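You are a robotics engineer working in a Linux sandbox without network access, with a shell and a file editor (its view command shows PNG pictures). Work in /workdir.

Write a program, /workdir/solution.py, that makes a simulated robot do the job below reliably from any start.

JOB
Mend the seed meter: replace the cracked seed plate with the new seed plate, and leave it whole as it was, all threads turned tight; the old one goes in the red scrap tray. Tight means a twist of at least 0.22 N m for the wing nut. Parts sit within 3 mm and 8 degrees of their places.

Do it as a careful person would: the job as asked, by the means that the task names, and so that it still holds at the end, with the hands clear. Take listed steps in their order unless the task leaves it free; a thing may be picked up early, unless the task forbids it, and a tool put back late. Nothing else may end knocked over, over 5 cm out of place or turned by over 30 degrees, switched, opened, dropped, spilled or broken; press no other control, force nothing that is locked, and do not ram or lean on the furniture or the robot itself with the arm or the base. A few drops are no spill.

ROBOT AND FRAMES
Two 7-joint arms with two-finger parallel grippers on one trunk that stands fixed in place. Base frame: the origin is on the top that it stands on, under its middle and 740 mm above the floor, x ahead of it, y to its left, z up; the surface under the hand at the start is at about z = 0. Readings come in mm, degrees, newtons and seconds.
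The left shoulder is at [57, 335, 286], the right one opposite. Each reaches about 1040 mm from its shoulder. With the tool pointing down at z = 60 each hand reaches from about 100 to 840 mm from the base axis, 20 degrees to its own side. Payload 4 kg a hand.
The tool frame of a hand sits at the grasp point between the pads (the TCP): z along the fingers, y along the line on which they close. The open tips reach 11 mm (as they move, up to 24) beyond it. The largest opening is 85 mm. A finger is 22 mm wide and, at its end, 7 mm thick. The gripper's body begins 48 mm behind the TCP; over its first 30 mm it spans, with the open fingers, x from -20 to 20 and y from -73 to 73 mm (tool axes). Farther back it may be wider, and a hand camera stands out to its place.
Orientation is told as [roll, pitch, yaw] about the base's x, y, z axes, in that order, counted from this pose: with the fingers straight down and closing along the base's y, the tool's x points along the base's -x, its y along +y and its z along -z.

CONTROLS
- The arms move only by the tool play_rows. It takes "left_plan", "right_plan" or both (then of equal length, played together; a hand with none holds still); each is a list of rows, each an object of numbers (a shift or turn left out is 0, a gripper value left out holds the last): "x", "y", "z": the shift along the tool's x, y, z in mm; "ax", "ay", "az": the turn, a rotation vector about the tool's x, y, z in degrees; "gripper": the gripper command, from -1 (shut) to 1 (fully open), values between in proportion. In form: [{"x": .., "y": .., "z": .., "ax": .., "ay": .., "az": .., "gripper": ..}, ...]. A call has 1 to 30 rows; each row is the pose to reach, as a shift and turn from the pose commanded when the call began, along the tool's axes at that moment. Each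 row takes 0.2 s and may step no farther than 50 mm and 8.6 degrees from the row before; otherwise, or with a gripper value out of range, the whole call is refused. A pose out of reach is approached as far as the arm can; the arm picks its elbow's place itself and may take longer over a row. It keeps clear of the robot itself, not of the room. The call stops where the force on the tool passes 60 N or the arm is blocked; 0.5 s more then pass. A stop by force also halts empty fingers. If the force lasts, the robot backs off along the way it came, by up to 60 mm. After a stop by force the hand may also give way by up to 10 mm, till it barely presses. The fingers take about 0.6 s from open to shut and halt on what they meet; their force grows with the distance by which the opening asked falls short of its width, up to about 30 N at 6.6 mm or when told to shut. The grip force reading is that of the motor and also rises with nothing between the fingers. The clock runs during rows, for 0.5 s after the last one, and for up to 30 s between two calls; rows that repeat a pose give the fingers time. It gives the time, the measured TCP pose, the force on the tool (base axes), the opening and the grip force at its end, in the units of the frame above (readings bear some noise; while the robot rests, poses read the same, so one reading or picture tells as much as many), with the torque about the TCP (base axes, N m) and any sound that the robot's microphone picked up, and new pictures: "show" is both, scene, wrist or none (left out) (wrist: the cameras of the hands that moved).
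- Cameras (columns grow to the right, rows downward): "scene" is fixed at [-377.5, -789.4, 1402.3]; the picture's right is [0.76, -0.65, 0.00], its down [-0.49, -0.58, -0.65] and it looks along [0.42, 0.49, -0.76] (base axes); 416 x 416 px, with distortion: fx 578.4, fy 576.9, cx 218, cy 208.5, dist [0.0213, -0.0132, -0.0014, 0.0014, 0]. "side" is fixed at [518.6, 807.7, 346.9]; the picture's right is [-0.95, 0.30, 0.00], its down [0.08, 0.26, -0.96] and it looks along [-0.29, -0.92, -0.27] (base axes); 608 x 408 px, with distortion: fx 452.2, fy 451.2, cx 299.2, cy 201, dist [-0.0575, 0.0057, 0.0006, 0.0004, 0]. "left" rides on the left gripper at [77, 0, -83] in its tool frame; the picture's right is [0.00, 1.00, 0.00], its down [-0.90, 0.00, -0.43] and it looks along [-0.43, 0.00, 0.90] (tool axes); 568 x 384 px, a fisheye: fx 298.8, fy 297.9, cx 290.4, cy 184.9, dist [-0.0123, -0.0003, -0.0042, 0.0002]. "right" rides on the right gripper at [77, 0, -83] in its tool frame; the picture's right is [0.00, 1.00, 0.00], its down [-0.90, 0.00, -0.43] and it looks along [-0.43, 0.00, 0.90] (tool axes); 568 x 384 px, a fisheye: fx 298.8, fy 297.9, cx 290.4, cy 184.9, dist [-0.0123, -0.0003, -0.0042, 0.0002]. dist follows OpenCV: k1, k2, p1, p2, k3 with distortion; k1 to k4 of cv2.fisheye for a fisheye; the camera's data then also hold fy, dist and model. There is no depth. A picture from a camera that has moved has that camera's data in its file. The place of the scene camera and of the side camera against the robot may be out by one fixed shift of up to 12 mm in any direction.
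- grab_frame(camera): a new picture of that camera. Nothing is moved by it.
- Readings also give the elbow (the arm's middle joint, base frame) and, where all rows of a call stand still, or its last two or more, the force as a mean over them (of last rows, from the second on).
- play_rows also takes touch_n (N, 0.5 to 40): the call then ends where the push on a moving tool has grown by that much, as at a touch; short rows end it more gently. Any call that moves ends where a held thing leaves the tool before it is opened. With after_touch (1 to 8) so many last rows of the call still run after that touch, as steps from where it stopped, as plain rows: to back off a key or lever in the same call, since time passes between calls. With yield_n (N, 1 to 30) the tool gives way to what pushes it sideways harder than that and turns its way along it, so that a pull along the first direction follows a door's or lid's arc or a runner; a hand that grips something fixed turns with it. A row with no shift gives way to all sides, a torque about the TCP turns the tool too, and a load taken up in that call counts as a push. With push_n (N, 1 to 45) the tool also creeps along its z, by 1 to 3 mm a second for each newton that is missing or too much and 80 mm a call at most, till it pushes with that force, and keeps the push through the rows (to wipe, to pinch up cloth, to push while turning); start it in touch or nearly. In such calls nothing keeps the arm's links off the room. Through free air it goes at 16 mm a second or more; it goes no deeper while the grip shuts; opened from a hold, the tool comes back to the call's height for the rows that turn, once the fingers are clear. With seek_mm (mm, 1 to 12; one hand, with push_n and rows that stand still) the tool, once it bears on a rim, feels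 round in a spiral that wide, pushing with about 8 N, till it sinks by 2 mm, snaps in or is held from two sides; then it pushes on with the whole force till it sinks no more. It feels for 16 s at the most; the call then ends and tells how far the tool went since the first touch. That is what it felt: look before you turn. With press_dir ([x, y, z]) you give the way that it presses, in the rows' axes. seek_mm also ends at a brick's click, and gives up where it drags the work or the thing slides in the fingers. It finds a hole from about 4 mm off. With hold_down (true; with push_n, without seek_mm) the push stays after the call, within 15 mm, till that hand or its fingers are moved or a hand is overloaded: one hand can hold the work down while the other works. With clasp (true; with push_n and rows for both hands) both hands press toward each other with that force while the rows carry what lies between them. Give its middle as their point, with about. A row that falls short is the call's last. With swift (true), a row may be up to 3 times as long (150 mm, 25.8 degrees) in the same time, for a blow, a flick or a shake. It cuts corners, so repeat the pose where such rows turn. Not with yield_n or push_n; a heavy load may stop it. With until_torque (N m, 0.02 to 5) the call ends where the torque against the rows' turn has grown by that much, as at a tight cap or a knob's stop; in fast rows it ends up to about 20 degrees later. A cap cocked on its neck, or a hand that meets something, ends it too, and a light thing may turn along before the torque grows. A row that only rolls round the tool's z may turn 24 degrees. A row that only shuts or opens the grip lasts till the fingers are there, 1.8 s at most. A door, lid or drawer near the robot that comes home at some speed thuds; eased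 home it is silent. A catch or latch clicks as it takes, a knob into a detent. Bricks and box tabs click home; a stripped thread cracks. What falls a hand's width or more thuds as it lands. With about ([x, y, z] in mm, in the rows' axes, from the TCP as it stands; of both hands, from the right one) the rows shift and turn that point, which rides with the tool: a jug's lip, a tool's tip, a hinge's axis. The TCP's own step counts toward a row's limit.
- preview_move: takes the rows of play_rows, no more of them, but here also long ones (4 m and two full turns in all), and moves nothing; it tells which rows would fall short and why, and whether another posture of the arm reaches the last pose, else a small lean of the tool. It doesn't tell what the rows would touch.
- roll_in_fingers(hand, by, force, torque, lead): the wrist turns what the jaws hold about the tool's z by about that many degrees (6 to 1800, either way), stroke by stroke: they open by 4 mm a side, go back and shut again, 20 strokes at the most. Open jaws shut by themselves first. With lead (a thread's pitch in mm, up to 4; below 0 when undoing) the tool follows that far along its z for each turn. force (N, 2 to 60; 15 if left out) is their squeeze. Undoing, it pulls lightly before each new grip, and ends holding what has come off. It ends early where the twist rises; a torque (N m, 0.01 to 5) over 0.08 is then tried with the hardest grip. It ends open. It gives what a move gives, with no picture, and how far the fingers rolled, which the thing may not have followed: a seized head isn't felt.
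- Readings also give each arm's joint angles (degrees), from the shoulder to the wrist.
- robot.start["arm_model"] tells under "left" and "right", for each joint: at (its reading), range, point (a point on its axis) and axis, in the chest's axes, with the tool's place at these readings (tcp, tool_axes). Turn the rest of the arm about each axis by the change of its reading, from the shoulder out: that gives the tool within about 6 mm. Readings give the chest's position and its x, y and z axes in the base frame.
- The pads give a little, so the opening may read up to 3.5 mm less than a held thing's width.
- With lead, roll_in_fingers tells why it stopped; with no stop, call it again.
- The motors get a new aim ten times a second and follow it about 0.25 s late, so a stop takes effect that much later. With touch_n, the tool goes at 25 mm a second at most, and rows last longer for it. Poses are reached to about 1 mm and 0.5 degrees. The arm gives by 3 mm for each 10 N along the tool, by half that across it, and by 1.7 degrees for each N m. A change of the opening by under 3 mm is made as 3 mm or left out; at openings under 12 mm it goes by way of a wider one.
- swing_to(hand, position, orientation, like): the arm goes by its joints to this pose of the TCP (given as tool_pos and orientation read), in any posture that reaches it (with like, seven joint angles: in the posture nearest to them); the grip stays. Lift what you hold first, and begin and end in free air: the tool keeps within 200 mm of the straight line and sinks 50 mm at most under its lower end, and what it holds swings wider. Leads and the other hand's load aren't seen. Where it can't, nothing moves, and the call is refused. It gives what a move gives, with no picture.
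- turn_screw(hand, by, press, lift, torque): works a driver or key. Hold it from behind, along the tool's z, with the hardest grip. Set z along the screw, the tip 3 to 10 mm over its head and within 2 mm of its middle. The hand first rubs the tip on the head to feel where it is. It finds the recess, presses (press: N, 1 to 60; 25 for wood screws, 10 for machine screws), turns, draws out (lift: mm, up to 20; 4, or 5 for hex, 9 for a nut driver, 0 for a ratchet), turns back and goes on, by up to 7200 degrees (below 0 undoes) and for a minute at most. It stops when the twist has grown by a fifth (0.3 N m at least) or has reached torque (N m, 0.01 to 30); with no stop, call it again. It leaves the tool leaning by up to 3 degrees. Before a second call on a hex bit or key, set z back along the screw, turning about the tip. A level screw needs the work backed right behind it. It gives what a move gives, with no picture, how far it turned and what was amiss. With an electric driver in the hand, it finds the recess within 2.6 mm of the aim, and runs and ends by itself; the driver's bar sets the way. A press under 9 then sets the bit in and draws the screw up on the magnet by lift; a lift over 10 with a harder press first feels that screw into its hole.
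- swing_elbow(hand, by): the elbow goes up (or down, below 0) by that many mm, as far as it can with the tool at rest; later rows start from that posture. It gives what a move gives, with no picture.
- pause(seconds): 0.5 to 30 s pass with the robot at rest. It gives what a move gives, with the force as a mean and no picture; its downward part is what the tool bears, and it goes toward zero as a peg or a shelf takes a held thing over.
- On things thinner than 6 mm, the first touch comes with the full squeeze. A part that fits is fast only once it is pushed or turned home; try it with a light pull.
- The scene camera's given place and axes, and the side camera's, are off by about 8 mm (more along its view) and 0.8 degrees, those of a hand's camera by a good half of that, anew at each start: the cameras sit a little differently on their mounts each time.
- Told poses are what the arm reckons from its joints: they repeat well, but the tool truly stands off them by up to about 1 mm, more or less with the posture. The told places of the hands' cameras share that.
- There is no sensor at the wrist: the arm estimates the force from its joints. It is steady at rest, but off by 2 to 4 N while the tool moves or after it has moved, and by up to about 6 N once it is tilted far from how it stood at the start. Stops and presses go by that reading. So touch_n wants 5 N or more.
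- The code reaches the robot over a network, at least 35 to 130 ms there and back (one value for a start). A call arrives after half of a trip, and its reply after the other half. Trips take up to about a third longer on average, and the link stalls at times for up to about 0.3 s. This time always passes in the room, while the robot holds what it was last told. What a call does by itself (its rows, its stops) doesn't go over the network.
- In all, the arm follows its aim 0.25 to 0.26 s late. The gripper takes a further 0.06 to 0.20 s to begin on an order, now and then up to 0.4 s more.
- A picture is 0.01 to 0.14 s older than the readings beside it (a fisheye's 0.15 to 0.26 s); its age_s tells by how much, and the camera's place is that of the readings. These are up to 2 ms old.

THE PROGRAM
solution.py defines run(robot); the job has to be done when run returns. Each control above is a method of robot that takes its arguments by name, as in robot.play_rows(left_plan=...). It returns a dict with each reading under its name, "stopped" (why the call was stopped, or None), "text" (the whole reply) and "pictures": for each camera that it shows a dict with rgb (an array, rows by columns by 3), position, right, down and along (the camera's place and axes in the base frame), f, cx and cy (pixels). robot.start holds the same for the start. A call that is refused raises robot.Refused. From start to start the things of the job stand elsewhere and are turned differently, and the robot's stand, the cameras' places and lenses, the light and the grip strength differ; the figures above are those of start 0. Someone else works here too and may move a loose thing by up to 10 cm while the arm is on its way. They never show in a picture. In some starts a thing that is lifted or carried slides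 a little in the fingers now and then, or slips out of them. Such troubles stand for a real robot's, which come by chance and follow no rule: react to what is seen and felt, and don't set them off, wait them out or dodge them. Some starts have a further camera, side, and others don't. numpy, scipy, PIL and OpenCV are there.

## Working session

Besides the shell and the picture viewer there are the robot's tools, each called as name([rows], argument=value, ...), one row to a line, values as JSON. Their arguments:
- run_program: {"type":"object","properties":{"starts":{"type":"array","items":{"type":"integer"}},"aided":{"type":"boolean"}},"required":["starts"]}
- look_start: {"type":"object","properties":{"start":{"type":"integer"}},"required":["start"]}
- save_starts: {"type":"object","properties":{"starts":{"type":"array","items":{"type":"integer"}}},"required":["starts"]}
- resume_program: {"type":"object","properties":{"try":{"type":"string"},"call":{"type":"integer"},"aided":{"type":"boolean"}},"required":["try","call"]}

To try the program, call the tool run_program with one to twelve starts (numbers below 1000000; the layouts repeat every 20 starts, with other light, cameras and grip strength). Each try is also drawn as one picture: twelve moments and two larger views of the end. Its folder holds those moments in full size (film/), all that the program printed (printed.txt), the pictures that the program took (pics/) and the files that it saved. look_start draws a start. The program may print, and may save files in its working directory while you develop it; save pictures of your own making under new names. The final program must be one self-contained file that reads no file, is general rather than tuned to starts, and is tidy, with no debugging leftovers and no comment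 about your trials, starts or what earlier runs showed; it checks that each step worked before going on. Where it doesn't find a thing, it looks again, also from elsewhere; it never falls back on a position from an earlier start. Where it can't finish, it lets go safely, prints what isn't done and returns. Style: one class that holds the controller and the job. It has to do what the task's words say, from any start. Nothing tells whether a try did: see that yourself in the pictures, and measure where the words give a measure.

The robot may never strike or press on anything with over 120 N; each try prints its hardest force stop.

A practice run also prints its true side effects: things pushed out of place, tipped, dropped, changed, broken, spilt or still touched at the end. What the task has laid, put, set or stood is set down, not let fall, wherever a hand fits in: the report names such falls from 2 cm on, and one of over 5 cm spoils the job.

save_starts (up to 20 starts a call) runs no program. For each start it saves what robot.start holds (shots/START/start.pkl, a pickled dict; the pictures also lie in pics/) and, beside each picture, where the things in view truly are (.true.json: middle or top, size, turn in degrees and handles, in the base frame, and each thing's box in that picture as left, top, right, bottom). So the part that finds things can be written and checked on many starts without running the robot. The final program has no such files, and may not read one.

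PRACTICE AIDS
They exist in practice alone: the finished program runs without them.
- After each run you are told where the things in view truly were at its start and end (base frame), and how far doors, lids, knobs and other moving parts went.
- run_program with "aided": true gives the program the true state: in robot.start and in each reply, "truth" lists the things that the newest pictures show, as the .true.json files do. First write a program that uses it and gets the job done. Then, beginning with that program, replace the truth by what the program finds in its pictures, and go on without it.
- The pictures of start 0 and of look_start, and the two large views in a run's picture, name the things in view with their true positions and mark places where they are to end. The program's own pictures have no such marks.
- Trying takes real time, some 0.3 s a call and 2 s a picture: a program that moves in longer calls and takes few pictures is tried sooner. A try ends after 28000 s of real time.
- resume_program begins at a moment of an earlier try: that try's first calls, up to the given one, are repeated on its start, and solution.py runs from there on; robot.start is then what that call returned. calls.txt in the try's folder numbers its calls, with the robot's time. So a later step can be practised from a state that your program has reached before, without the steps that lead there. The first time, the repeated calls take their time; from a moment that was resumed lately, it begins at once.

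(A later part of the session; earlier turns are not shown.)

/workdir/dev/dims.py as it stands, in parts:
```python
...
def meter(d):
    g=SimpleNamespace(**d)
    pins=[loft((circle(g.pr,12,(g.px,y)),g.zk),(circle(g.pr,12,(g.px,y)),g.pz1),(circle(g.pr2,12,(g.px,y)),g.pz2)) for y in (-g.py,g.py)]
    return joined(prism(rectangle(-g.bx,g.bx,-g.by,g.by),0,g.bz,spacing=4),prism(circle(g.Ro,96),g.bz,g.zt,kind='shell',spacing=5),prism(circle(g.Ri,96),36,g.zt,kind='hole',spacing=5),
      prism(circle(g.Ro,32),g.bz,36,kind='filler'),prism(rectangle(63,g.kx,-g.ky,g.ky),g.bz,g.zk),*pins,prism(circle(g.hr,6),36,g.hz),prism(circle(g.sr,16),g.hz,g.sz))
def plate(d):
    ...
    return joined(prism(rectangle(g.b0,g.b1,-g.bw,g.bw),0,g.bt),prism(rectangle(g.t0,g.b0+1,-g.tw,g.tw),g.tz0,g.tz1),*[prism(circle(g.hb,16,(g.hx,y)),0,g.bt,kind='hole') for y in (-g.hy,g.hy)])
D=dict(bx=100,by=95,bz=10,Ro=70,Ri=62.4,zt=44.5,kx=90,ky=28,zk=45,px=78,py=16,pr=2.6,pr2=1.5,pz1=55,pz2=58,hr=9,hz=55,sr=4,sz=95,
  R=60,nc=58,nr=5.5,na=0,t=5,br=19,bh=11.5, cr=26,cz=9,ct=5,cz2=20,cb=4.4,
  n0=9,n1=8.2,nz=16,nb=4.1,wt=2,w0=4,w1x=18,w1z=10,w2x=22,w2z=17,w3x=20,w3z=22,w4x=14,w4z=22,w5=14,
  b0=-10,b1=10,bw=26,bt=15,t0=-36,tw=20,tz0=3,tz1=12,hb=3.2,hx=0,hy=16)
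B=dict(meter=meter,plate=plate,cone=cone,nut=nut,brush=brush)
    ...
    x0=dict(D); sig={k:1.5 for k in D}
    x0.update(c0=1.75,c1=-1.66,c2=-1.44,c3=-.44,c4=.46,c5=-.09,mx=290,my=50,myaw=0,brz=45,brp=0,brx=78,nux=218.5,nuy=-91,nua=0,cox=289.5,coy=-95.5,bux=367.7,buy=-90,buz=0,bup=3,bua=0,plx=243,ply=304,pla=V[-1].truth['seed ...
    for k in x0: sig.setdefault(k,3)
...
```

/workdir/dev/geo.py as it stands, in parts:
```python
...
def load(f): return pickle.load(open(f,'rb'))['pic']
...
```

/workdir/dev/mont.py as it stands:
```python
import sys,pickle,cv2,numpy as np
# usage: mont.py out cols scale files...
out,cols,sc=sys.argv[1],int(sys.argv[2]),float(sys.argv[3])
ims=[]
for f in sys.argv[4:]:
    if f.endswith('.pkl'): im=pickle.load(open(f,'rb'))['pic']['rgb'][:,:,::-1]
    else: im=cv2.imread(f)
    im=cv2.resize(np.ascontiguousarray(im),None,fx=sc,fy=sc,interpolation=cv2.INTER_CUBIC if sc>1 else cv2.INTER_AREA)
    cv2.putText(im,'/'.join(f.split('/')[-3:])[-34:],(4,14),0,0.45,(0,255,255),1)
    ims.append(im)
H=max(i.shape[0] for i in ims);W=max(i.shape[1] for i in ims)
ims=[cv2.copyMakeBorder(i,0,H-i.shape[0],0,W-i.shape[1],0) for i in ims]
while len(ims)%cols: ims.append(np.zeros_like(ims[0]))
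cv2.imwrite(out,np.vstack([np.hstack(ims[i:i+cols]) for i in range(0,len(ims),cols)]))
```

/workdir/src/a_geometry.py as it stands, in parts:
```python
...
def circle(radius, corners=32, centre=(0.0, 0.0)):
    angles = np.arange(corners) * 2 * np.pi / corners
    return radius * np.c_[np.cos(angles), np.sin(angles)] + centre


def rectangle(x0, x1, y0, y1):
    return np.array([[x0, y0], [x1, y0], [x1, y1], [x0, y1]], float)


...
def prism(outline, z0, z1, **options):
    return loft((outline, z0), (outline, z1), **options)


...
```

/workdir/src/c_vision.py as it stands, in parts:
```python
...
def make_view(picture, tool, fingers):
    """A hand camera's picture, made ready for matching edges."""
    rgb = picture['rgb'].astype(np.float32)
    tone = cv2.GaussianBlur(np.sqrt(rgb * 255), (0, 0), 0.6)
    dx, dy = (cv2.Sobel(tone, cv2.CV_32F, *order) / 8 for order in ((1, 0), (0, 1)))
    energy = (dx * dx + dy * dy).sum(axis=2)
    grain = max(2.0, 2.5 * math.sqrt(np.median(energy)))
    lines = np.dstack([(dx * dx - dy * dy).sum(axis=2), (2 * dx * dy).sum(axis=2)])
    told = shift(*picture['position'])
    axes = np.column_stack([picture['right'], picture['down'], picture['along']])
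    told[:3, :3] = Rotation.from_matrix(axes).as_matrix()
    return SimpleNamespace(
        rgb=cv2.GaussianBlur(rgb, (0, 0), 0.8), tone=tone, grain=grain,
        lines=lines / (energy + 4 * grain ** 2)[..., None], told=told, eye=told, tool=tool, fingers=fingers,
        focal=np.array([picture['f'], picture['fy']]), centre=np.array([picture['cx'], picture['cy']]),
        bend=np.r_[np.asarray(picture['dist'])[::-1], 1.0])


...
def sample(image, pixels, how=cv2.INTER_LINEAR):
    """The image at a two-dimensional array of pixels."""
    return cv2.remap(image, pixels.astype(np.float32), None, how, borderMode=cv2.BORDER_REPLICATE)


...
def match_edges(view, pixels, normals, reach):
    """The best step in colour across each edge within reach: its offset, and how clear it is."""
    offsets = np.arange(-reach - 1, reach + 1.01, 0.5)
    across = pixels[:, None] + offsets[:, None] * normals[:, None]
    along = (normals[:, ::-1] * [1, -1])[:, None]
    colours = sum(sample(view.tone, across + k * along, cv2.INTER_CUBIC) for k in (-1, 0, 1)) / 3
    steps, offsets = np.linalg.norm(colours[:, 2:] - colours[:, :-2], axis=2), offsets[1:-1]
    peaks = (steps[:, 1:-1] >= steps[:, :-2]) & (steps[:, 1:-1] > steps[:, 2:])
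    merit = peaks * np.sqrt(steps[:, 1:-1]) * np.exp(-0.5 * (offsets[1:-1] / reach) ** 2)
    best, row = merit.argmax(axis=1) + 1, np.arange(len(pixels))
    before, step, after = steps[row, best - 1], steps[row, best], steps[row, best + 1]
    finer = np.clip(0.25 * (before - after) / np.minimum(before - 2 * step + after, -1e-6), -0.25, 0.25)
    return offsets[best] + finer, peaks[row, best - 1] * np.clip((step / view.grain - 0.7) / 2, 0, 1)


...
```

View /workdir/v/a.png

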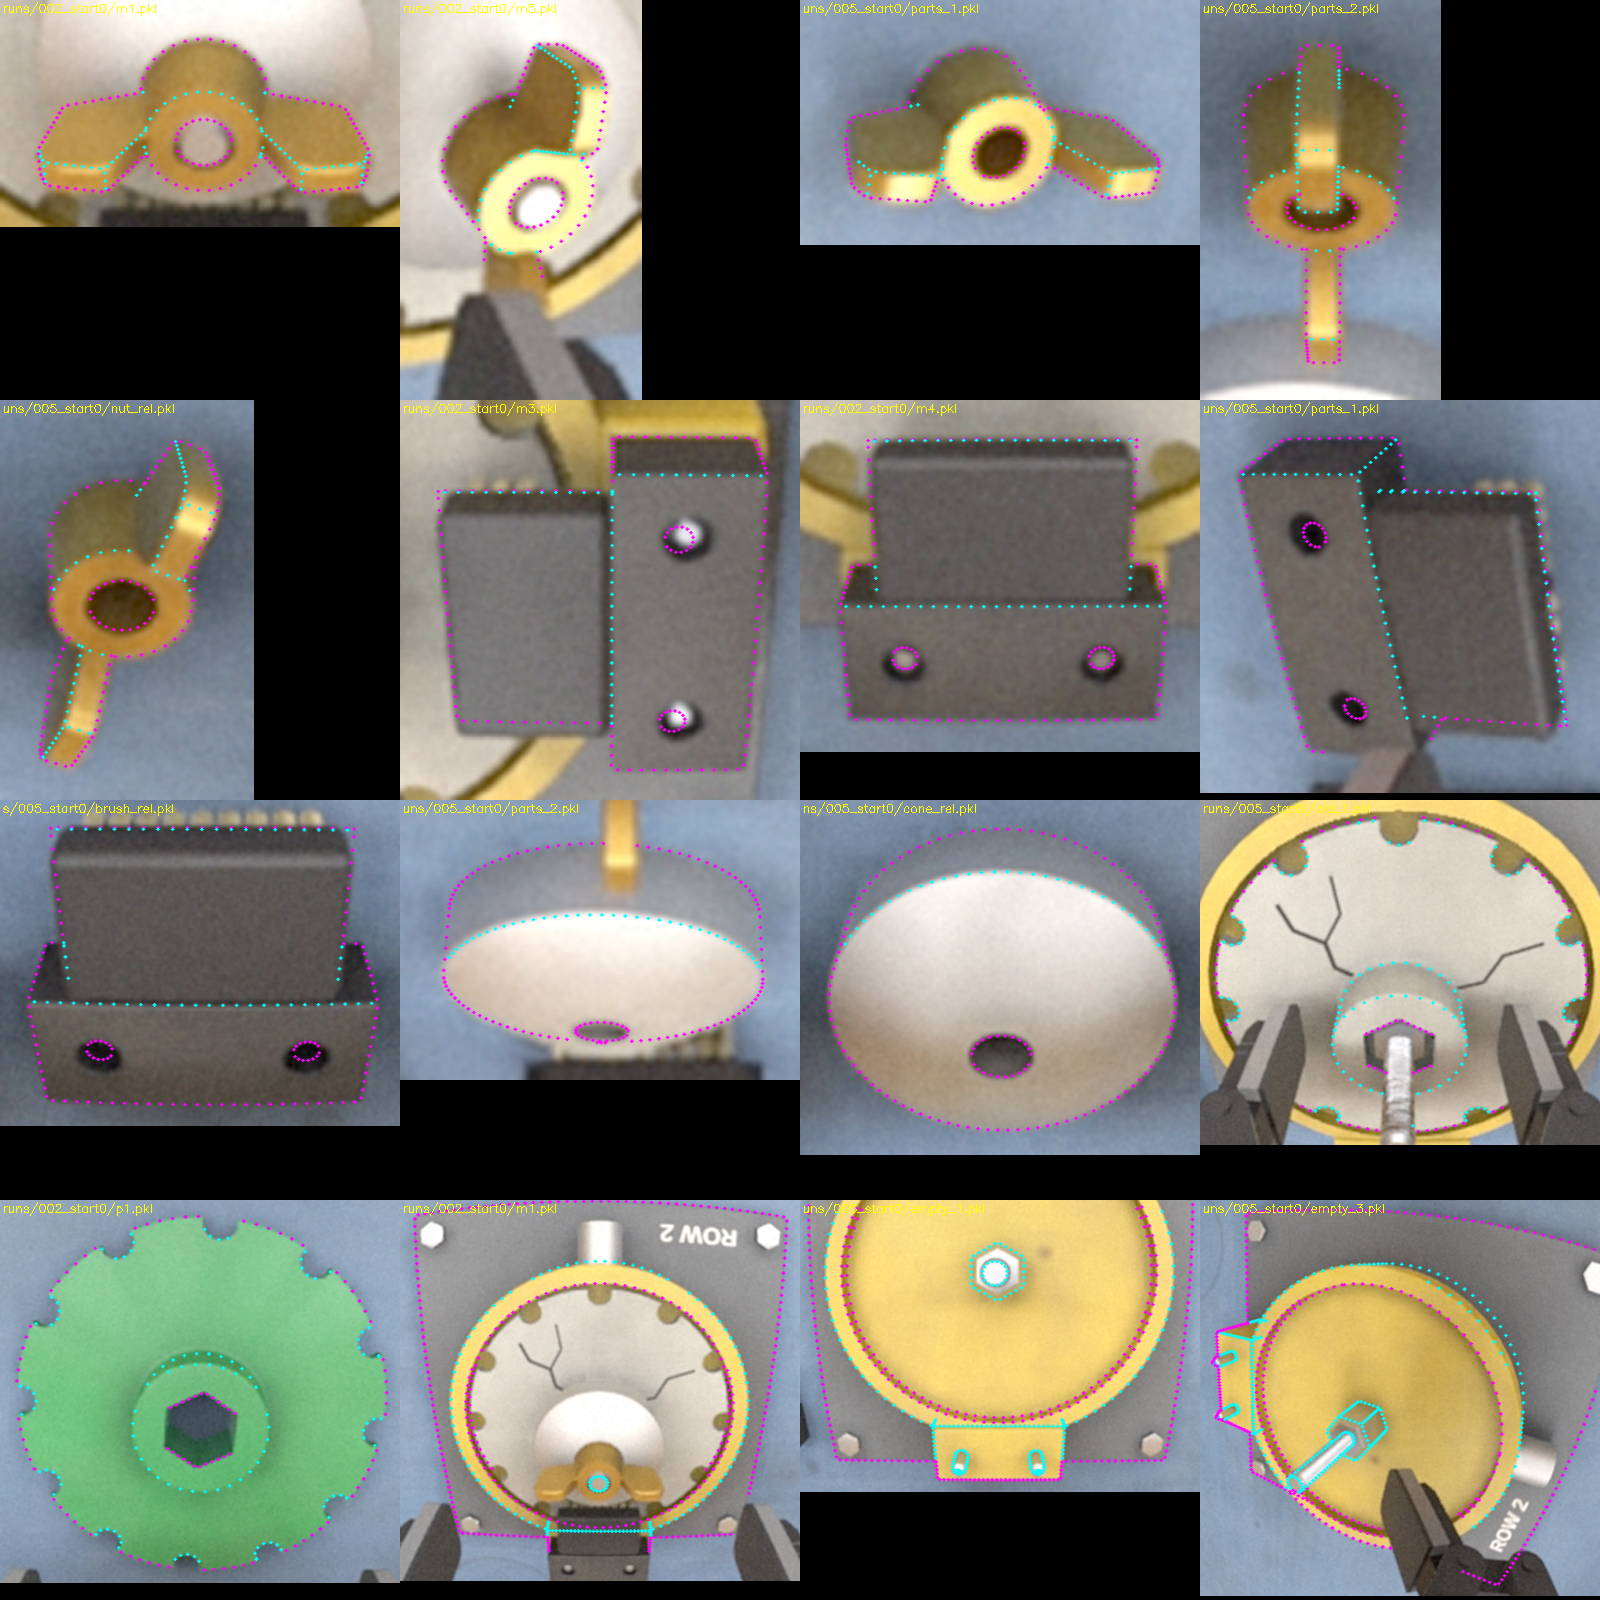

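```bash
cd /workdir; python3 - <<'E'
import re
s=open('src/c_vision.py').read()
s=s.replace("""        rgb=cv2.GaussianBlur(rgb, (0, 0), 0.8), tone=tone, grain=grain,""","""        rgb=cv2.GaussianBlur(rgb, (0, 0), 0.6), grain=grain,""")
s=s.replace("""    colours = sum(sample(view.tone, across + k * along, cv2.INTER_CUBIC) for k in (-1, 0, 1)) / 3
""","""    colours = sum(sample(view.rgb, across + k * along, cv2.INTER_CUBIC) for k in (-1, 0, 1)) / 3
    colours *= 8 / np.sqrt(colours.mean(axis=(1, 2), keepdims=True).clip(20))
""")
open('src/c_vision.py','w').write(s)
s=open('dev/dims.py').read()
s=s.replace("prism(circle(g.Ro,96),g.bz,g.zt,kind='shell'","prism(circle(g.Ro,96),g.zr,g.zt,kind='shell'").replace("prism(circle(g.Ro,32),g.bz,36,kind='filler'),prism(rectangle(63,g.kx,-g.ky,g.ky),g.bz,g.zk)","prism(circle(g.Ro,32),g.zr,36,kind='filler'),prism(rectangle(g.k0,g.kx,-g.ky,g.ky),g.kz0,g.zk)")
s=s.replace("D=dict(bx=100,by=95,bz=10,Ro=70,Ri=62.4,zt=44.5,kx=90,ky=28,zk=45,px=78","D=dict(zr=29,k0=65,kz0=28,bx=100,by=95,bz=8,Ro=70,Ri=62.4,zt=42,kx=90,ky=28,zk=44,px=77").replace("hr=9,hz=55,sr=4,sz=95","hr=10.4,hz=54,sr=4,sz=92")
s=s.replace("nz=16,nb=4.1,wt=2,w0=4,w1x=18,w1z=10,w2x=22,w2z=17,w3x=20,w3z=22,w4x=14,w4z=22,w5=14","nz=13,nb=4.1,wt=2,w0=2,w1x=19.7,w1z=7,w2x=22,w2z=17,w3x=20,w3z=21.5,w4x=13,w4z=22,w5=11").replace("cz=9","cz=12")
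s=s.replace("b0=-10,b1=10,bw=26,bt=15,t0=-36,tw=20,tz0=3,tz1=12,hb=3.2","b0=-11,b1=11,bw=26,bt=16,t0=-35,tw=20,tz0=6,tz1=14,hb=3.3")
s=s.replace("c1=-1.66,c2=-1.44","c1=-3.44,c2=2.3").replace("brz=45,brp=0,brx=78","brz=44,brp=0,brx=77").replace("bux=367.7,buy=-90,buz=0","bux=367.2,buy=-89,buz=.6").replace("nux=218.5","nux=219.6").replace("plx=243,ply=304","plx=242.5,ply=305")
open('dev/dims.py','w').write(s)
E
rm dev/dims.pk; python3 dev/dims.py "(3,3,2,2,1.5,1.5,1.5)"
```

```text
{'seed plate': ([243.0, 304.0, 11.0], 145.0, 0), 'cut-off brush': ([355.0, -90.0, 8.0], -90.0, 3), 'hub cone': ([290.0, -96.0, 10.0], -90.0, 0), 'wing nut': ([219.0, -91.0, 11.0], 0.0, 0), 'cracked seed plate': ([309.0, -240.0, 15.0], -90.0, 0), 'red scrap tray': ([310.0, -240.0, 13.0], -90.0, 0), 'leaflet': ([601.0, -11.0, 133.0], -91.0, 0), 'oil bottle': ([665.0, -450.0, 109.0], -84.0, 0), 'squeeze bottle': ([642.0, -570.0, 86.0], -71.0, 0)} {'name': 'seed plate', 'centre': [243.0, 304.0, 11.0], 'size': [120.0, 120.0, 22.0], 'yaw': 145.0, 'tilt': 0, 'foot_top_z': [0.0, 22.0]}
3 19719 0.254
3 19933 0.256
2 19716 0.245
2 20053 0.249
1.5 19715 0.241
1.5 20027 0.245
1.5 19743 0.24
{'zr': 27.75, 'k0': 64.36, 'kz0': 27.97, 'bx': 100.09, 'by': 94.82, 'bz': 7.51, 'Ro': 69.87, 'Ri': 62.39, 'zt': 41.78, 'kx': 89.22, 'ky': 27.66, 'zk': 43.86, 'px': 76.94, 'py': 15.99, 'pr': 2.84, 'pr2': 2.25, 'pz1': 54.0, 'pz2': 55.93, 'hr': 10.46, 'hz': 53.97, 'sr': 3.12, 'sz': 91.97, 'R': 59.95, 'nc': 58.05, 'nr': 5.08, 'na': 0.1, 't': 4.97, 'br': 18.77, 'bh': 11.19, 'cr': 25.82, 'cz': 12.02, 'ct': 4.42, 'cz2': 20.01, 'cb': 4.38, 'n0': 9.34, 'n1': 8.09, 'nz': 12.95, 'nb': 4.11, 'wt': 1.86, 'w0': 1.74, 'w1x': 19.7, 'w1z': 6.43, 'w2x': 21.92, 'w2z': 17.79, 'w3x': 20.55, 'w3z': 20.84, 'w4x': 12.37, 'w4z': 21.81, 'w5': 10.99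, 'b0': -10.83, 'b1': 10.81, 'bw': 25.81, 'bt': 15.45, 't0': -35.52, 'tw': 19.61, 'tz0': 6.59, 'tz1': 15.02, 'hb': 3.51, 'hx': -0.1, 'hy': 15.98, 'c0': 1.87, 'c1': -3.45, 'c2': 2.26, 'c3': -0.47, 'c4': 0.38, 'c5': 0.02, 'mx': 290.1, 'my': 50.46, 'myaw': -0.01, 'brz': 44.46, 'brp': -0.3, 'brx': 77.0, 'nux': 219.66, 'nuy': -90.75, 'nua': -0.4, 'cox': 289.69, 'coy': -95.3, 'bux': 367.4, 'buy': -89.12, 'buz': 1.1, 'bup': 2.68, 'bua': -0.06, 'plx': 242.56, 'ply': 305.04, 'pla': 234.62, 'pa': -0.06}
[[-0.04 -0.19  0.23 -0.5  -0.01 -0.06 -0.11  0.49  0.09  0.17  0.07  0.26  0.02 -0.13 -0.05 -0.14 -0.26 -0.04  0.18 -0.03 -0.02 -0.06 -0.04  0.06  0.01  0.06 -0.13  0.13]
 [ 0.17  0.24  0.03  0.33  0.05 -0.11  0.04 -0.23 -0.08 -0.06 -0.31 -0.46  0.18 -0.09  0.08  0.03 -0.24  0.26 -0.13 -0.01 -0.09 -0.05  0.13  0.02  0.13 -0.01  0.07 -0.07]
 [ 0.04 -0.34  0.12  0.08 -0.01 -0.05 -0.02  0.33 -0.02  0.18 -0.02  0.33 -0.1  -0.14 -0.04  0.12 -0.39  0.18 -0.25 -0.21 -0.06 -0.04  0.03 -0.06  0.06 -0.02 -0.05  0.08]]
```

View /workdir/v/a.png

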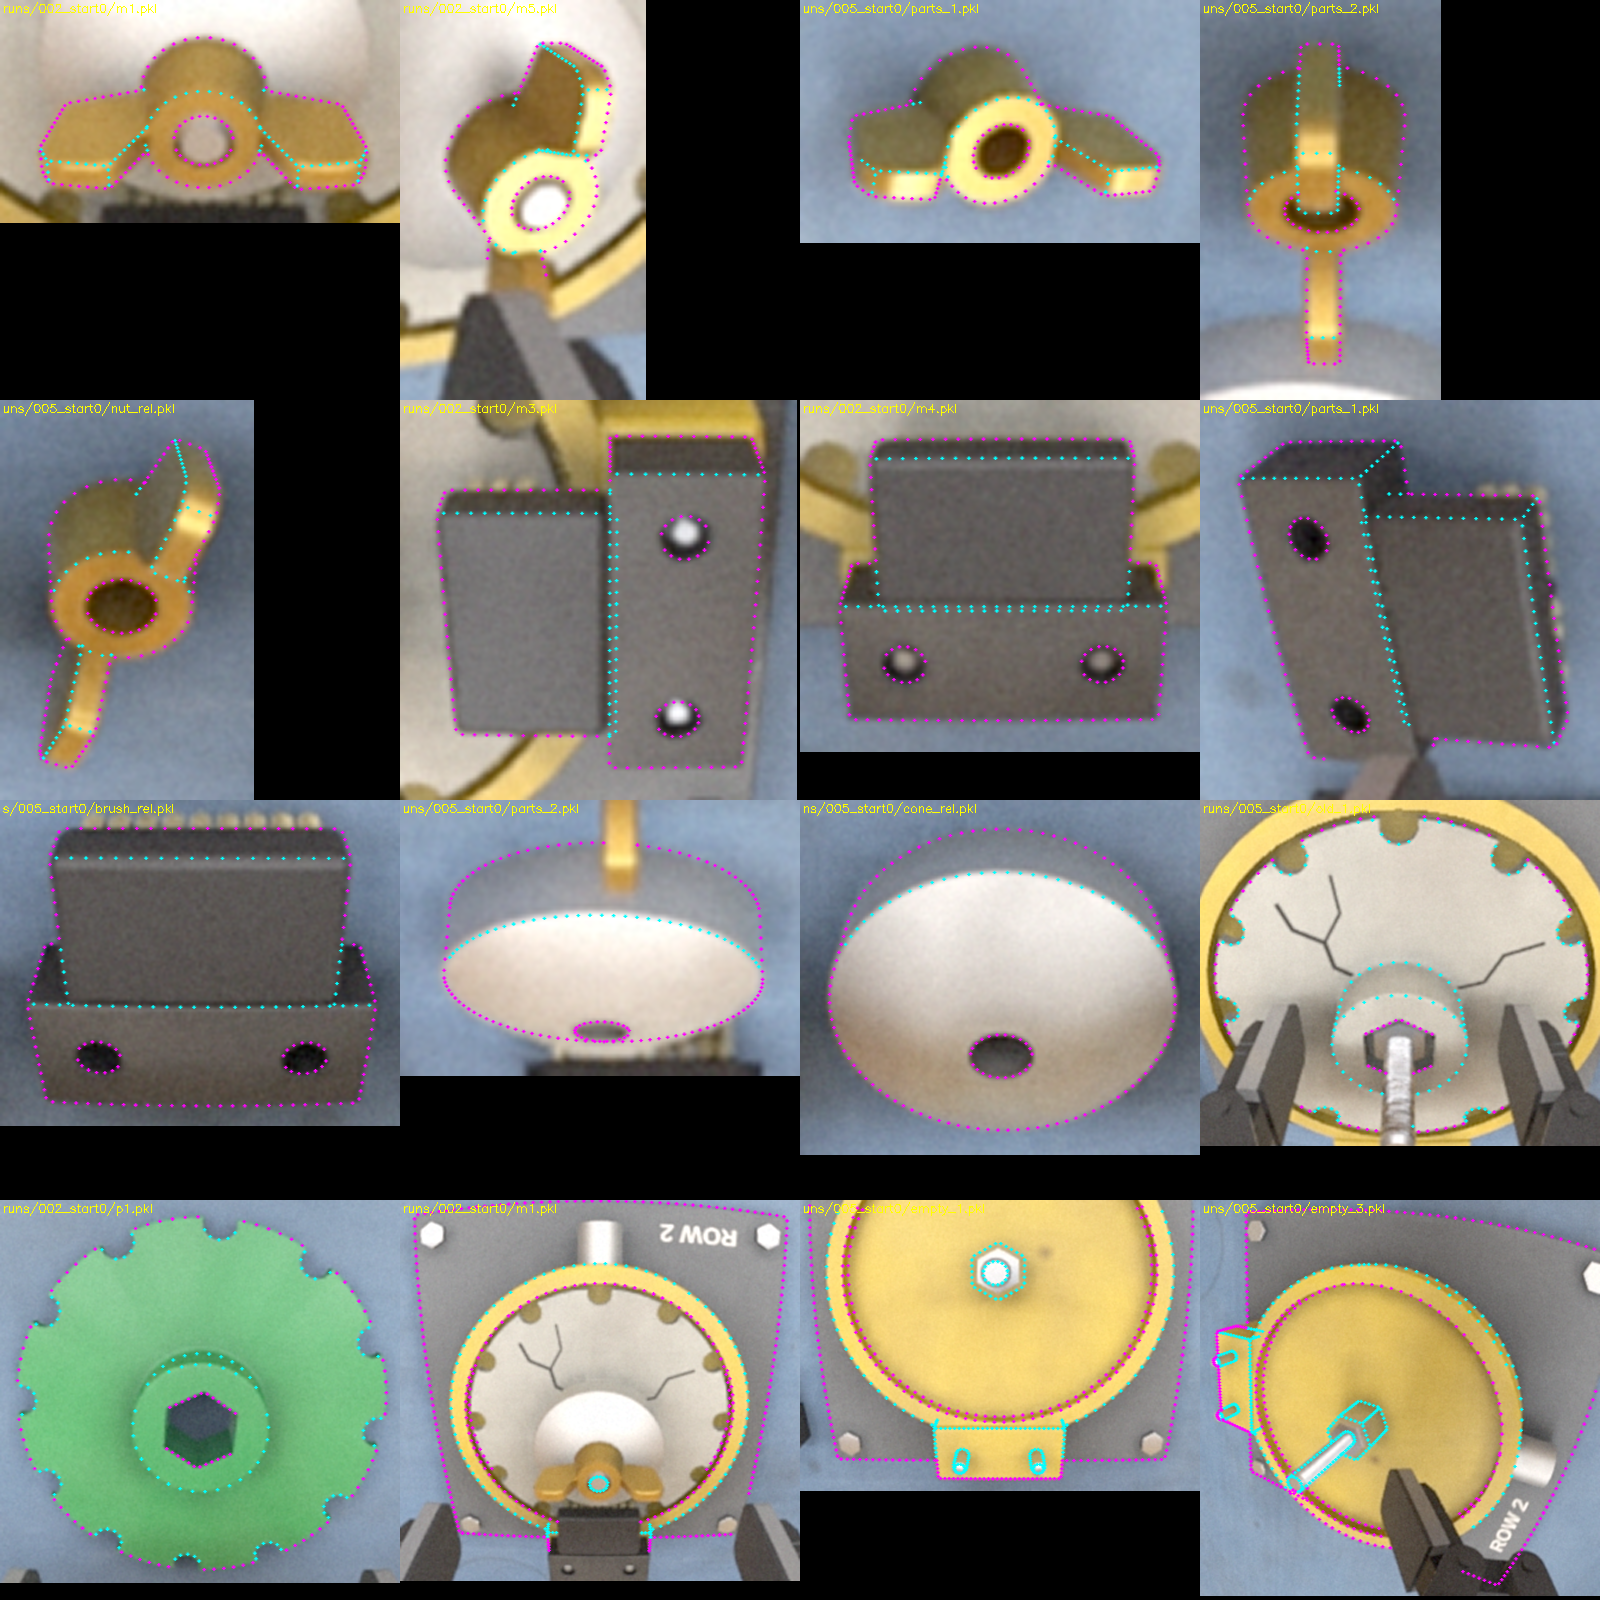

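```bash
cd /workdir; cat > dev/col.py <<'E'
import sys; sys.path.insert(0,'dev')
from lib import *
ims=[]
for i in range(20):
    s=pickle.load(open(f'shots/{i}/start.pkl','rb'))
    for h in ('left','right'):
        rgb=cv2.GaussianBlur(s['pictures'][h]['rgb'].astype(np.float32),(0,0),1)
        H,S,V=cv2.split(cv2.cvtColor(rgb,cv2.COLOR_RGB2HSV))
        m=lambda k: np.median(rgb[k],axis=0).round().astype(int) if k.sum()>150 else np.zeros(3,int)
        b=(H>190)&(H<250)&(S>.12)&(V>50)
        hs=lambda k: (round(float(np.median(H[k]))),round(float(np.median(S[k])),2)) if k.sum()>150 else None
        g=(H>90)&(H<170)&(S>.3)&(V>50); r=((H>340)|(H<18))&(S>.45)&(V>60); y=(H>40)&(H<65)&(S>.45)&(V>60); w=(V>np.percentile(V,93))&(S<.25)
        print(i,h[0],'bench',m(b),hs(b),np.percentile(S[b],[5,95]),'green',hs(g),'red',hs(r),'yel',hs(y),'white',m(w),'finger',np.median(rgb[340:360,120:140],axis=(0,1)).round())
E
python3 dev/col.py; python3 dev/mont.py v/a.png 3 1 runs/009_start{2,3,4,8,11,15}/survey.pkl runs/009_start{4,11,15}/new_0.pkl
```

```text
0 l bench [114 136 161] (213, 0.29) [0.25 0.32] green (125, 0.44) red (5, 0.68) yel (43, 0.59) white [248 237 227] finger [49. 46. 44.]
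0 r bench [101 124 152] (213, 0.34) [0.29 0.37] green (132, 0.47) red (4, 0.5) yel (44, 0.57) white [218 216 212] finger [41. 38. 37.]
1 l bench [126 155 186] (211, 0.32) [0.28 0.35] green (129, 0.46) red (6, 0.55) yel (41, 0.47) white [253 254 253] finger [53. 52. 51.]
1 r bench [132 157 179] (209, 0.26) [0.22 0.3 ] green (124, 0.46) red (8, 0.5) yel (43, 0.51) white [255 255 243] finger [38. 32. 25.]
2 l bench [ 90 111 136] (214, 0.33) [0.29 0.37] green (132, 0.48) red (4, 0.58) yel (44, 0.59) white [195 193 188] finger [35. 34. 33.]
2 r bench [ 95 113 137] (214, 0.31) [0.26 0.35] green (132, 0.46) red (5, 0.57) yel (43, 0.55) white [201 194 185] finger [38. 35. 33.]
3 l bench [126 162 199] (210, 0.37) [0.24 0.4 ] green (135, 0.46) red (5, 0.54) yel (42, 0.48) white [239 245 243] finger [48. 50. 50.]
3 r bench [115 151 188] (210, 0.39) [0.15 0.43] green (143, 0.44) red (5, 0.49) yel (42, 0.48) white [235 246 248] finger [48. 50. 49.]
4 l bench [ 87 108 129] (210, 0.33) [0.29 0.36] green (130, 0.51) red (5, 0.54) yel (44, 0.61) white [200 199 190] finger [38. 36. 34.]
4 r bench [ 94 132 171] (210, 0.44) [0.13 0.47] green (149, 0.35) red (3, 0.53) yel (43, 0.48) white [214 235 241] finger [44. 47. 48.]
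5 l bench [ 86 111 139] (211, 0.38) [0.29 0.41] green (136, 0.53) red (5, 0.59) yel (41, 0.48) white [188 197 196] finger [40. 40. 40.]
5 r bench [ 92 113 137] (212, 0.33) [0.28 0.37] green (131, 0.46) red (5, 0.52) yel (45, 0.56) white [198 198 192] finger [38. 35. 31.]
6 l bench [112 138 161] (208, 0.31) [0.26 0.34] green (128, 0.48) red (7, 0.53) yel (41, 0.49) white [239 241 231] finger [47. 46. 44.]
6 r bench [128 161 189] (208, 0.32) [0.26 0.35] green (134, 0.46) red (7, 0.52) yel (41, 0.5) white [255 255 255] finger [55. 54. 51.]
7 l bench [145 184 208] (203, 0.3) [0.25 0.34] green (132, 0.51) red (9, 0.59) yel (43, 0.5) white [254 254 254] finger [64. 64. 57.]
7 r bench [106 136 169] (211, 0.36) [0.18 0.4 ] green (138, 0.46) red (4, 0.47) yel (41, 0.48) white [228 234 240] finger [51. 50. 49.]
8 l bench [107 134 153] (205, 0.29) [0.25 0.33] green (130, 0.47) red (7, 0.63) yel (41, 0.51) white [227 226 209] finger [44. 43. 38.]
8 r bench [ 90 114 135] (208, 0.33) [0.29 0.37] green (131, 0.47) red (7, 0.54) yel (46, 0.53) white [200 201 190] finger [28. 26. 21.]
9 l bench [ 92 119 152] (213, 0.39) [0.23 0.42] green (138, 0.51) red (3, 0.55) yel (41, 0.47) white [212 218 221] finger [47. 47. 47.]
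9 r bench [ 91 114 143] (213, 0.36) [0.3 0.4] green (134, 0.49) red (4, 0.5) yel (45, 0.55) white [209 209 206] finger [44. 41. 38.]
10 l bench [ 93 120 149] (211, 0.37) [0.28 0.4 ] green (134, 0.5) red (4, 0.56) yel (42, 0.49) white [205 210 206] finger [40. 41. 41.]
10 r bench [ 94 119 137] (205, 0.3) [0.25 0.34] green (128, 0.47) red (8, 0.53) yel (41, 0.53) white [208 210 192] finger [40. 39. 34.]
11 l bench [ 98 117 138] (212, 0.28) [0.23 0.32] green (128, 0.47) red (6, 0.57) yel (43, 0.6) white [215 210 198] finger [44. 40. 37.]
11 r bench [ 88 103 119] (210, 0.27) [0.21 0.3 ] green (126, 0.47) red (7, 0.57) yel (43, 0.56) white [196 189 174] finger [21. 17. 12.]
12 l bench [104 128 153] (211, 0.32) [0.26 0.35] green (125, 0.46) red (3, 0.75) yel (44, 0.59) white [223 222 216] finger [41. 40. 38.]
12 r bench [107 126 146] (212, 0.27) [0.23 0.31] green (125, 0.48) red (6, 0.55) yel (42, 0.57) white [231 219 207] finger [49. 43. 39.]
13 l bench [105 130 156] (211, 0.32) [0.27 0.36] green (130, 0.46) red (5, 0.53) yel (41, 0.48) white [214 216 212] finger [45. 45. 44.]
13 r bench [126 152 178] (211, 0.3) [0.24 0.34] green (129, 0.49) red (6, 0.51) yel (44, 0.54) white [255 254 251] finger [52. 49. 47.]
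14 l bench [116 142 176] (215, 0.34) [0.26 0.38] green (135, 0.49) red (3, 0.55) yel (45, 0.54) white [251 247 246] finger [56. 54. 55.]
14 r bench [105 132 167] (214, 0.37) [0.23 0.4 ] green (140, 0.48) red (2, 0.49) yel (46, 0.55) white [228 230 234] finger [43. 42. 42.]
15 l bench [ 95 115 135] (210, 0.29) [0.24 0.31] green (127, 0.49) red (6, 0.6) yel (44, 0.56) white [205 204 192] finger [37. 35. 34.]
15 r bench [ 89 107 127] (211, 0.29) [0.24 0.32] green (124, 0.46) red (6, 0.53) yel (43, 0.59) white [189 185 174] finger [36. 32. 29.]
16 l bench [126 153 180] (210, 0.3) [0.26 0.33] green (132, 0.47) red (6, 0.65) yel (43, 0.49) white [255 255 254] finger [61. 59. 57.]
16 r bench [116 142 166] (209, 0.3) [0.26 0.34] green (131, 0.48) red (7, 0.53) yel (43, 0.5) white [243 243 236] finger [59. 56. 51.]
17 l bench [100 130 155] (208, 0.35) [0.27 0.37] green (123, 0.45) red (4, 0.74) yel (41, 0.5) white [221 229 223] finger [40. 41. 38.]
17 r bench [112 138 166] (211, 0.32) [0.26 0.35] green (132, 0.46) red (5, 0.54) yel (45, 0.52) white [254 253 246] finger [53. 50. 48.]
18 l bench [ 82 105 129] (211, 0.36) [0.28 0.39] green (134, 0.46) red (4, 0.74) yel (41, 0.49) white [191 196 192] finger [34. 34. 34.]
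18 r bench [ 88 111 137] (211, 0.35) [0.28 0.38] green (134, 0.48) red (5, 0.5) yel (41, 0.5) white [207 211 206] finger [36. 35. 33.]
19 l bench [145 175 209] (211, 0.3) [0.26 0.33] green (127, 0.45) red (3, 0.7) yel (43, 0.48) white [255 255 254] finger [65. 64. 61.]
19 r bench [121 145 173] (213, 0.3) [0.25 0.33] green (130, 0.45) red (5, 0.5) yel (43, 0.55) white [253 249 244] finger [52. 48. 45.]
```

View /workdir/v/a.png

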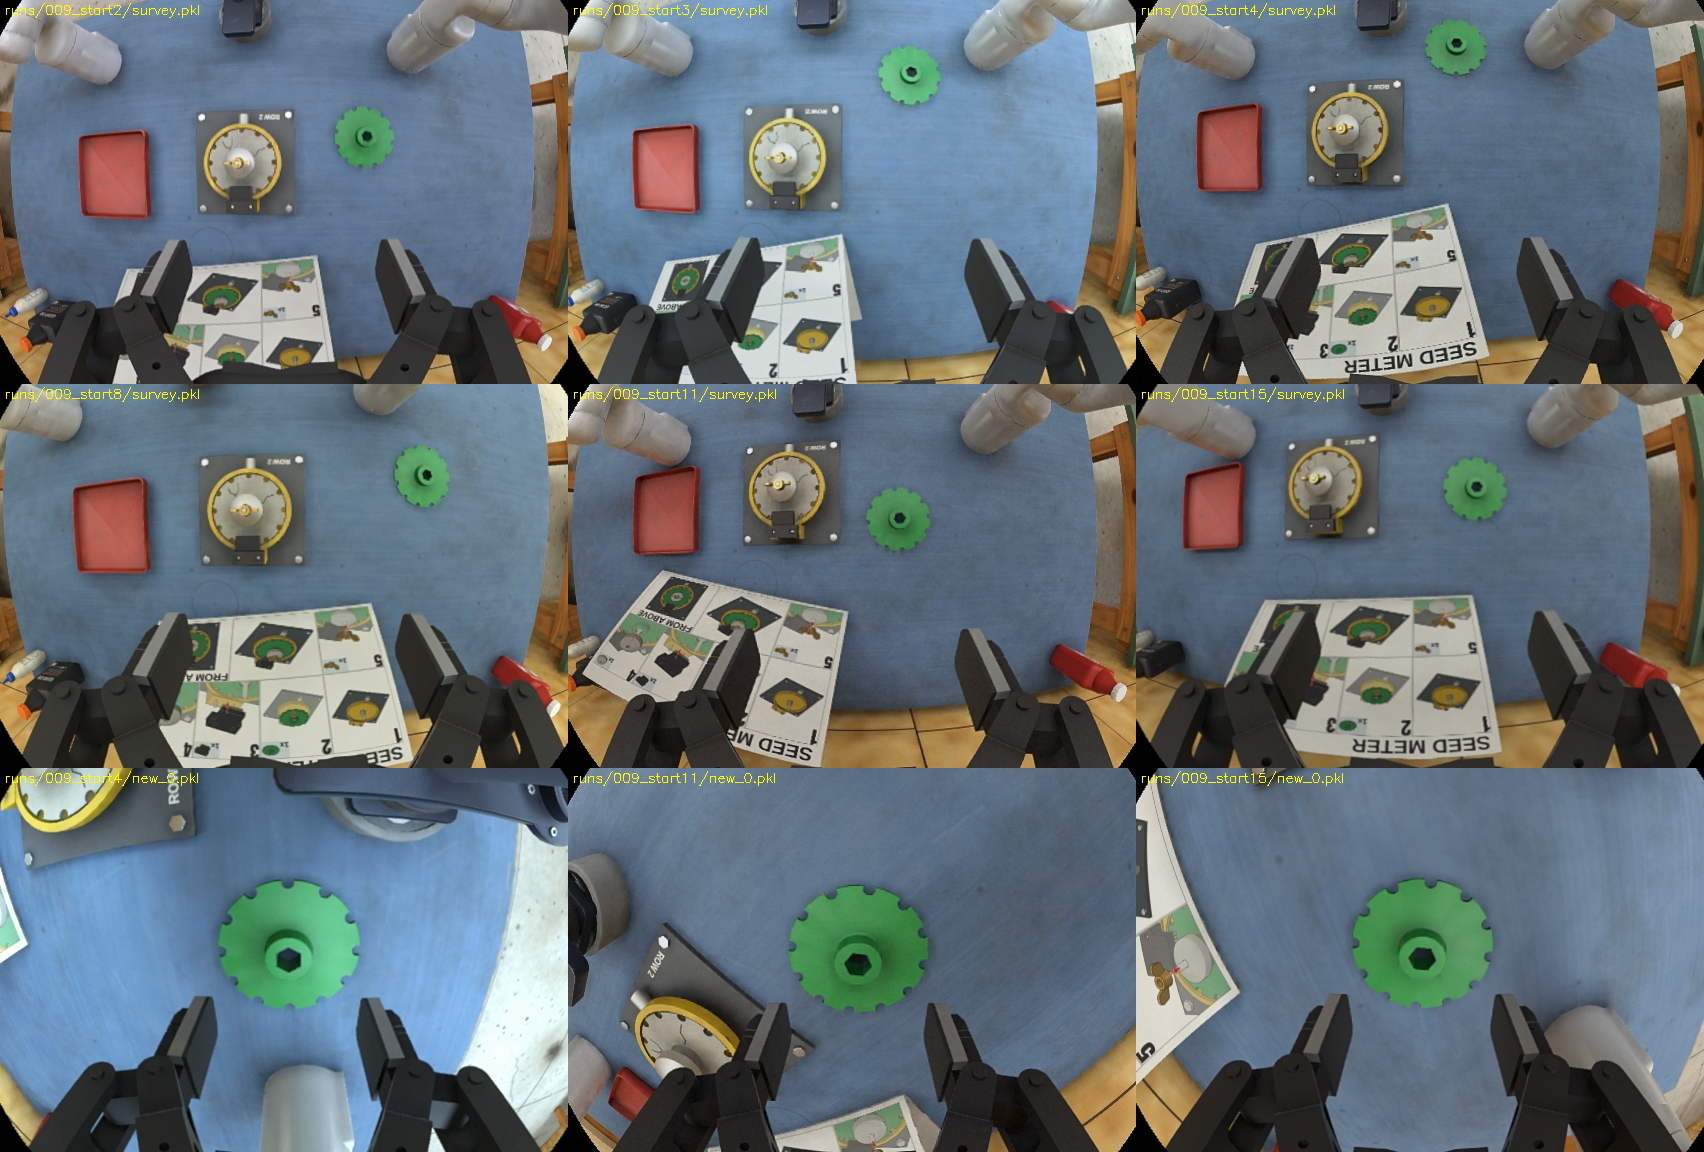

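```bash
cd /workdir; cat dev/e6.py | head -40; cut -c1-250 runs/007_start0/printed.txt | head -50; cut -c1-300 runs/008_start0/printed.txt | head -40
```

```text
def run(robot):
    t0=time.time()
    d = Dev(robot)
    h='left'
    def tr(name):
        o=robot.grab_frame(camera=h); t=d.truth(name,o); print('   truth',name,t and (t['centre'],t['yaw'],t['tilt']))
    g=lambda w: w/85*2-1
    Y=lambda y: rpy(0,0,y)
    o=d.move(h,[290,50,108],Y(180),step=2,touch_n=6); d.say(h,'touch'); tr('wing nut'); d.snap(h,'nut_on')
    for k in range(12):
        z0=d.last[h+'_tool_pos'][2]
        push=2.0 if k else 1.0
        rows=([{'gripper':-1}] if k else [])+[{'az':22.5*i,'z':push*min(1,i/2)*.7+0.08*i} for i in range(1,9)]
        o=d.up(robot.play_rows(left_plan=rows,until_torque=0.25)); d.say(h,f'turn {k}'); print('   sink',round(z0-o[h+'_tool_pos'][2],2), o.get('sound'))
        if k<3 or k>9: tr('wing nut')
        if k==11: break
        p,_=d.pose(h)
        d.grip(h,52,1)
        d.move(h,[290,50,p[2]],Y(90),astep=8) if False else None
        p1,R1=d.pose(h); dz=(R1.T@(np.array([290,50,p[2]])-p1))
        o=d.up(robot.play_rows(left_plan=[{'z':float(dz[2]),'az':-22.5*i} for i in range(1,9)]))
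    print(o['text']); print(o.keys())
    p,_=d.pose(h)
    d.grip(h,52,1)
    o=d.up(robot.play_rows(left_plan=[{'z':-1,'az':-22.5*i} for i in range(1,9)])); d.say(h,'back')
    d.grip(h,0,1); d.say(h,'grip')
    print('real',round(time.time()-t0))
touch t 266.7 pos [290.2, 50.1, 112.5] ori [0.2, 0.0, -180.0] F [0.2, 0.9, 2.6] T [-0.06, -0.04, -0.02] w 16.8 gf 30.2 J [38.6, 24.9, -15.4, 118.2, 10.3, 38.0, -60.8] stop stopped in row 10 (left hand): the force on the tool changed by as much as was
   truth wing nut ([290.0, 50.0, 97.0], 22.0, 0)
turn 0 t 269.8 pos [290.2, 49.9, 112.0] ori [0.0, -0.2, 0.0] F [0.1, -0.2, 2.5] T [0.14, 0.05, 0.08] w 16.8 gf 30.3 J [2.9, 58.4, -84.9, 117.0, 63.1, 72.3, 65.8] stop None
   sink 0.5 None
   truth wing nut ([290.0, 50.0, 96.0], -157.0, 0)
turn 1 t 277.3 pos [290.7, 49.9, 111.8] ori [0.0, -0.3, 0.0] F [1.5, -2.7, 3.8] T [0.16, -0.1, 0.06] w 17.2 gf 29.4 J [2.9, 58.4, -84.9, 117.0, 63.2, 72.4, 65.8] stop None
   sink 0.7 None
   truth wing nut ([290.0, 50.0, 95.0], 23.0, 0)
turn 2 t 284.7 pos [290.6, 49.9, 110.6] ori [0.0, -0.1, -0.1] F [0.5, -0.6, 1.8] T [-0.08, -0.01, 0.0] w 17.2 gf 29.9 J [2.9, 58.7, -84.9, 116.9, 63.3, 72.4, 65.9] stop None
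   sink 0.9 None
   truth wing nut ([290.0, 50.0, 95.0], -157.0, 0)
turn 3 t 291.9 pos [290.5, 50.0, 109.5] ori [0.0, -0.2, 0.0] F [-1.3, -0.4, -1.2] T [0.3, 0.04, 0.08] w 17.2 gf 29.8 J [3.0, 58.5, -84.6, 117.1, 63.5, 72.1, 65.7] stop None
   sink 0.9 None
turn 4 t 300.3 pos [290.0, 50.5, 109.0] ori [-0.2, 0.0, 83.8] F [1.4, -0.6, 0.1] T [0.2, 0.19, -0.04] w 17.2 gf 29.6 J [29.0, 27.5, -28.9, 118.1, 21.0, 39.2, 24.6] stop stopped in row 6 (left hand): the torque grew by the amount asked; the commanded 
   sink -0.2 None
turn 5 t 307.7 pos [290.0, 49.6, 107.7] ori [-0.4, 0.1, 83.4] F [0.0, -2.1, 0.5] T [-0.04, -0.08, 0.03] w 17.2 gf 29.5 J [16.6, 33.4, -47.9, 117.8, 36.4, 44.1, 9.5] stop None
   sink 1.5 None
turn 6 t 314.9 pos [290.2, 49.7, 107.0] ori [-0.5, 0.2, 83.4] F [0.4, -2.9, 1.3] T [0.0, 0.21, -0.05] w 17.2 gf 29.8 J [16.3, 33.6, -48.3, 118.1, 37.0, 43.9, 9.0] stop None
   sink 0.8 None
turn 7 t 322.8 pos [290.0, 49.5, 105.6] ori [-0.4, 0.4, 83.5] F [-0.4, -3.1, 2.2] T [0.21, 0.24, -0.12] w 17.2 gf 30.3 J [16.0, 33.8, -48.4, 118.1, 37.1, 43.7, 8.9] stop None
   sink 1.7 None
turn 8 t 330.5 pos [289.9, 49.2, 104.3] ori [-0.4, 0.2, 83.4] F [-1.2, -2.2, 2.5] T [-0.06, 0.03, 0.01] w 16.8 gf 29.5 J [16.3, 34.1, -48.4, 118.1, 37.6, 43.8, 8.5] stop None
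   sink 0.9 None
turn 9 t 337.7 pos [290.0, 49.8, 103.0] ori [-0.4, 0.2, 83.5] F [-0.3, -2.3, 0.2] T [0.01, 0.36, -0.08] w 17.2 gf 29.5 J [16.1, 34.4, -48.7, 118.2, 38.2, 43.8, 7.8] stop None
   sink 1.1 None
turn 10 t 345.7 pos [290.0, 48.9, 102.5] ori [-0.6, 0.4, 83.5] F [-0.9, -2.7, 4.1] T [0.04, -0.14, -0.09] w 17.2 gf 29.8 J [16.3, 34.3, -48.4, 118.4, 38.3, 43.3, 7.6] stop None
   sink -0.2 None
   truth wing nut ([290.0, 50.0, 90.0], -73.0, 0)
Traceback (most recent call last):
  File "solution.py", line 68, in run
    o=d.up(robot.play_rows(left_plan=[{'z':float(dz[2]),'az':-22.5*i} for i in range(1,9)]))
           ~~~~~~~~~~~~~~~^^^^^^^^^^^^^^^^^^^^^^^^^^^^^^^^^^^^^^^^^^^^^^^^^^^^^^^^^^^^^^^^^
Refused: row 1 steps farther than a row can; nothing moved
fast yaw 83.7 z 104.9 T [0.04, -0.06, 0.01] F [2.0, -2.0, -0.8] w 17.2 nut (89.0, 107.0) J7 8.3 None []
1.0 yaw -106.2 z 106.2 T [0.32, 0.14, -0.06] F [0.1, -1.0, -3.2] w 17.2 nut (89.0, 97.0) J7 -66.5 None []
1.1 yaw -116.4 z 106.2 T [0.46, -0.18, -0.07] F [-0.7, -2.5, -0.3] w 17.2 nut (89.0, 87.0) J7 -57.5 None []
1.2 yaw -126.1 z 106.1 T [0.19, -0.1, -0.09] F [-0.3, -0.2, 1.5] w 17.2 nut (89.0, 77.0) J7 -49.4 None []
1.3 yaw -136.4 z 106.1 T [0.2, 0.2, -0.1] F [1.5, -0.7, -1.1] w 17.2 nut (89.0, 67.0) J7 -41.0 None []
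1.4 yaw -146.1 z 106.0 T [0.31, 0.22, -0.07] F [2.5, -1.4, 2.0] w 17.2 nut (89.0, 57.0) J7 -32.5 None []
1.5 yaw -156.3 z 106.0 T [0.43, 0.01, -0.03] F [-1.7, -0.5, 2.2] w 17.2 nut (89.0, 47.0) J7 -24.4 None []
1.6 yaw -166.4 z 106.0 T [0.22, 0.01, 0.06] F [-1.5, 0.5, 0.2] w 17.2 nut (89.0, 37.0) J7 -16.5 None []
1.7 yaw -176.0 z 105.9 T [0.33, -0.06, 0.03] F [-0.9, 0.2, 0.0] w 17.2 nut (89.0, 27.0) J7 -8.6 None []
1.8 yaw 173.8 z 105.9 T [0.28, 0.21, 0.02] F [-0.7, 0.3, 1.2] w 17.2 nut (89.0, 17.0) J7 -0.2 None []
1.9 yaw 163.8 z 105.9 T [0.06, 0.15, 0.11] F [-1.2, 2.7, 2.3] w 17.2 nut (89.0, 8.0) J7 7.4 None []
1.10 yaw 154.2 z 105.8 T [0.36, -0.09, 0.16] F [-1.9, 0.3, 0.5] w 17.2 nut (89.0, 0.0) J7 14.8 None []
1.11 yaw 144.1 z 105.8 T [0.28, 0.01, 0.11] F [0.8, -1.1, 0.4] w 17.7 nut (89.0, -7.0) J7 23.6 None []
1.12 yaw 134.3 z 105.8 T [-0.07, 0.18, 0.27] F [0.5, 0.8, -0.9] w 17.7 nut (89.0, -16.0) J7 31.0 None []
1.13 yaw 124.5 z 105.7 T [-0.05, 0.07, 0.45] F [0.2, 0.6, 0.7] w 17.7 nut (89.0, -25.0) J7 38.5 None []
1.14 yaw 114.5 z 105.7 T [0.22, 0.0, 0.44] F [-1.4, -1.8, 1.0] w 17.9 nut (89.0, -34.0) J7 47.0 None []
1.15 yaw 104.8 z 105.7 T [0.04, -0.03, 0.47] F [-0.1, 0.0, 1.1] w 17.9 nut (89.0, -43.0) J7 54.4 None []
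1.16 yaw 94.8 z 105.5 T [0.27, 0.12, 0.52] F [0.8, -1.9, 0.3] w 17.9 nut (89.0, -53.0) J7 62.1 None []
1.17 yaw 85.0 z 105.5 T [-0.02, 0.11, 0.55] F [-0.6, 0.7, 4.1] w 18.4 nut (89.0, -62.0) J7 70.8 None []
2.0 yaw -104.9 z 105.9 T [0.26, 0.15, 0.9] F [0.2, -1.7, 3.9] w 18.9 nut (89.0, -72.0) J7 -60.0 None []
2.1 yaw -114.6 z 105.9 T [0.08, -0.02, 1.14] F [-0.9, -0.6, 2.4] w 18.9 nut (89.0, -81.0) J7 -51.1 None []
```

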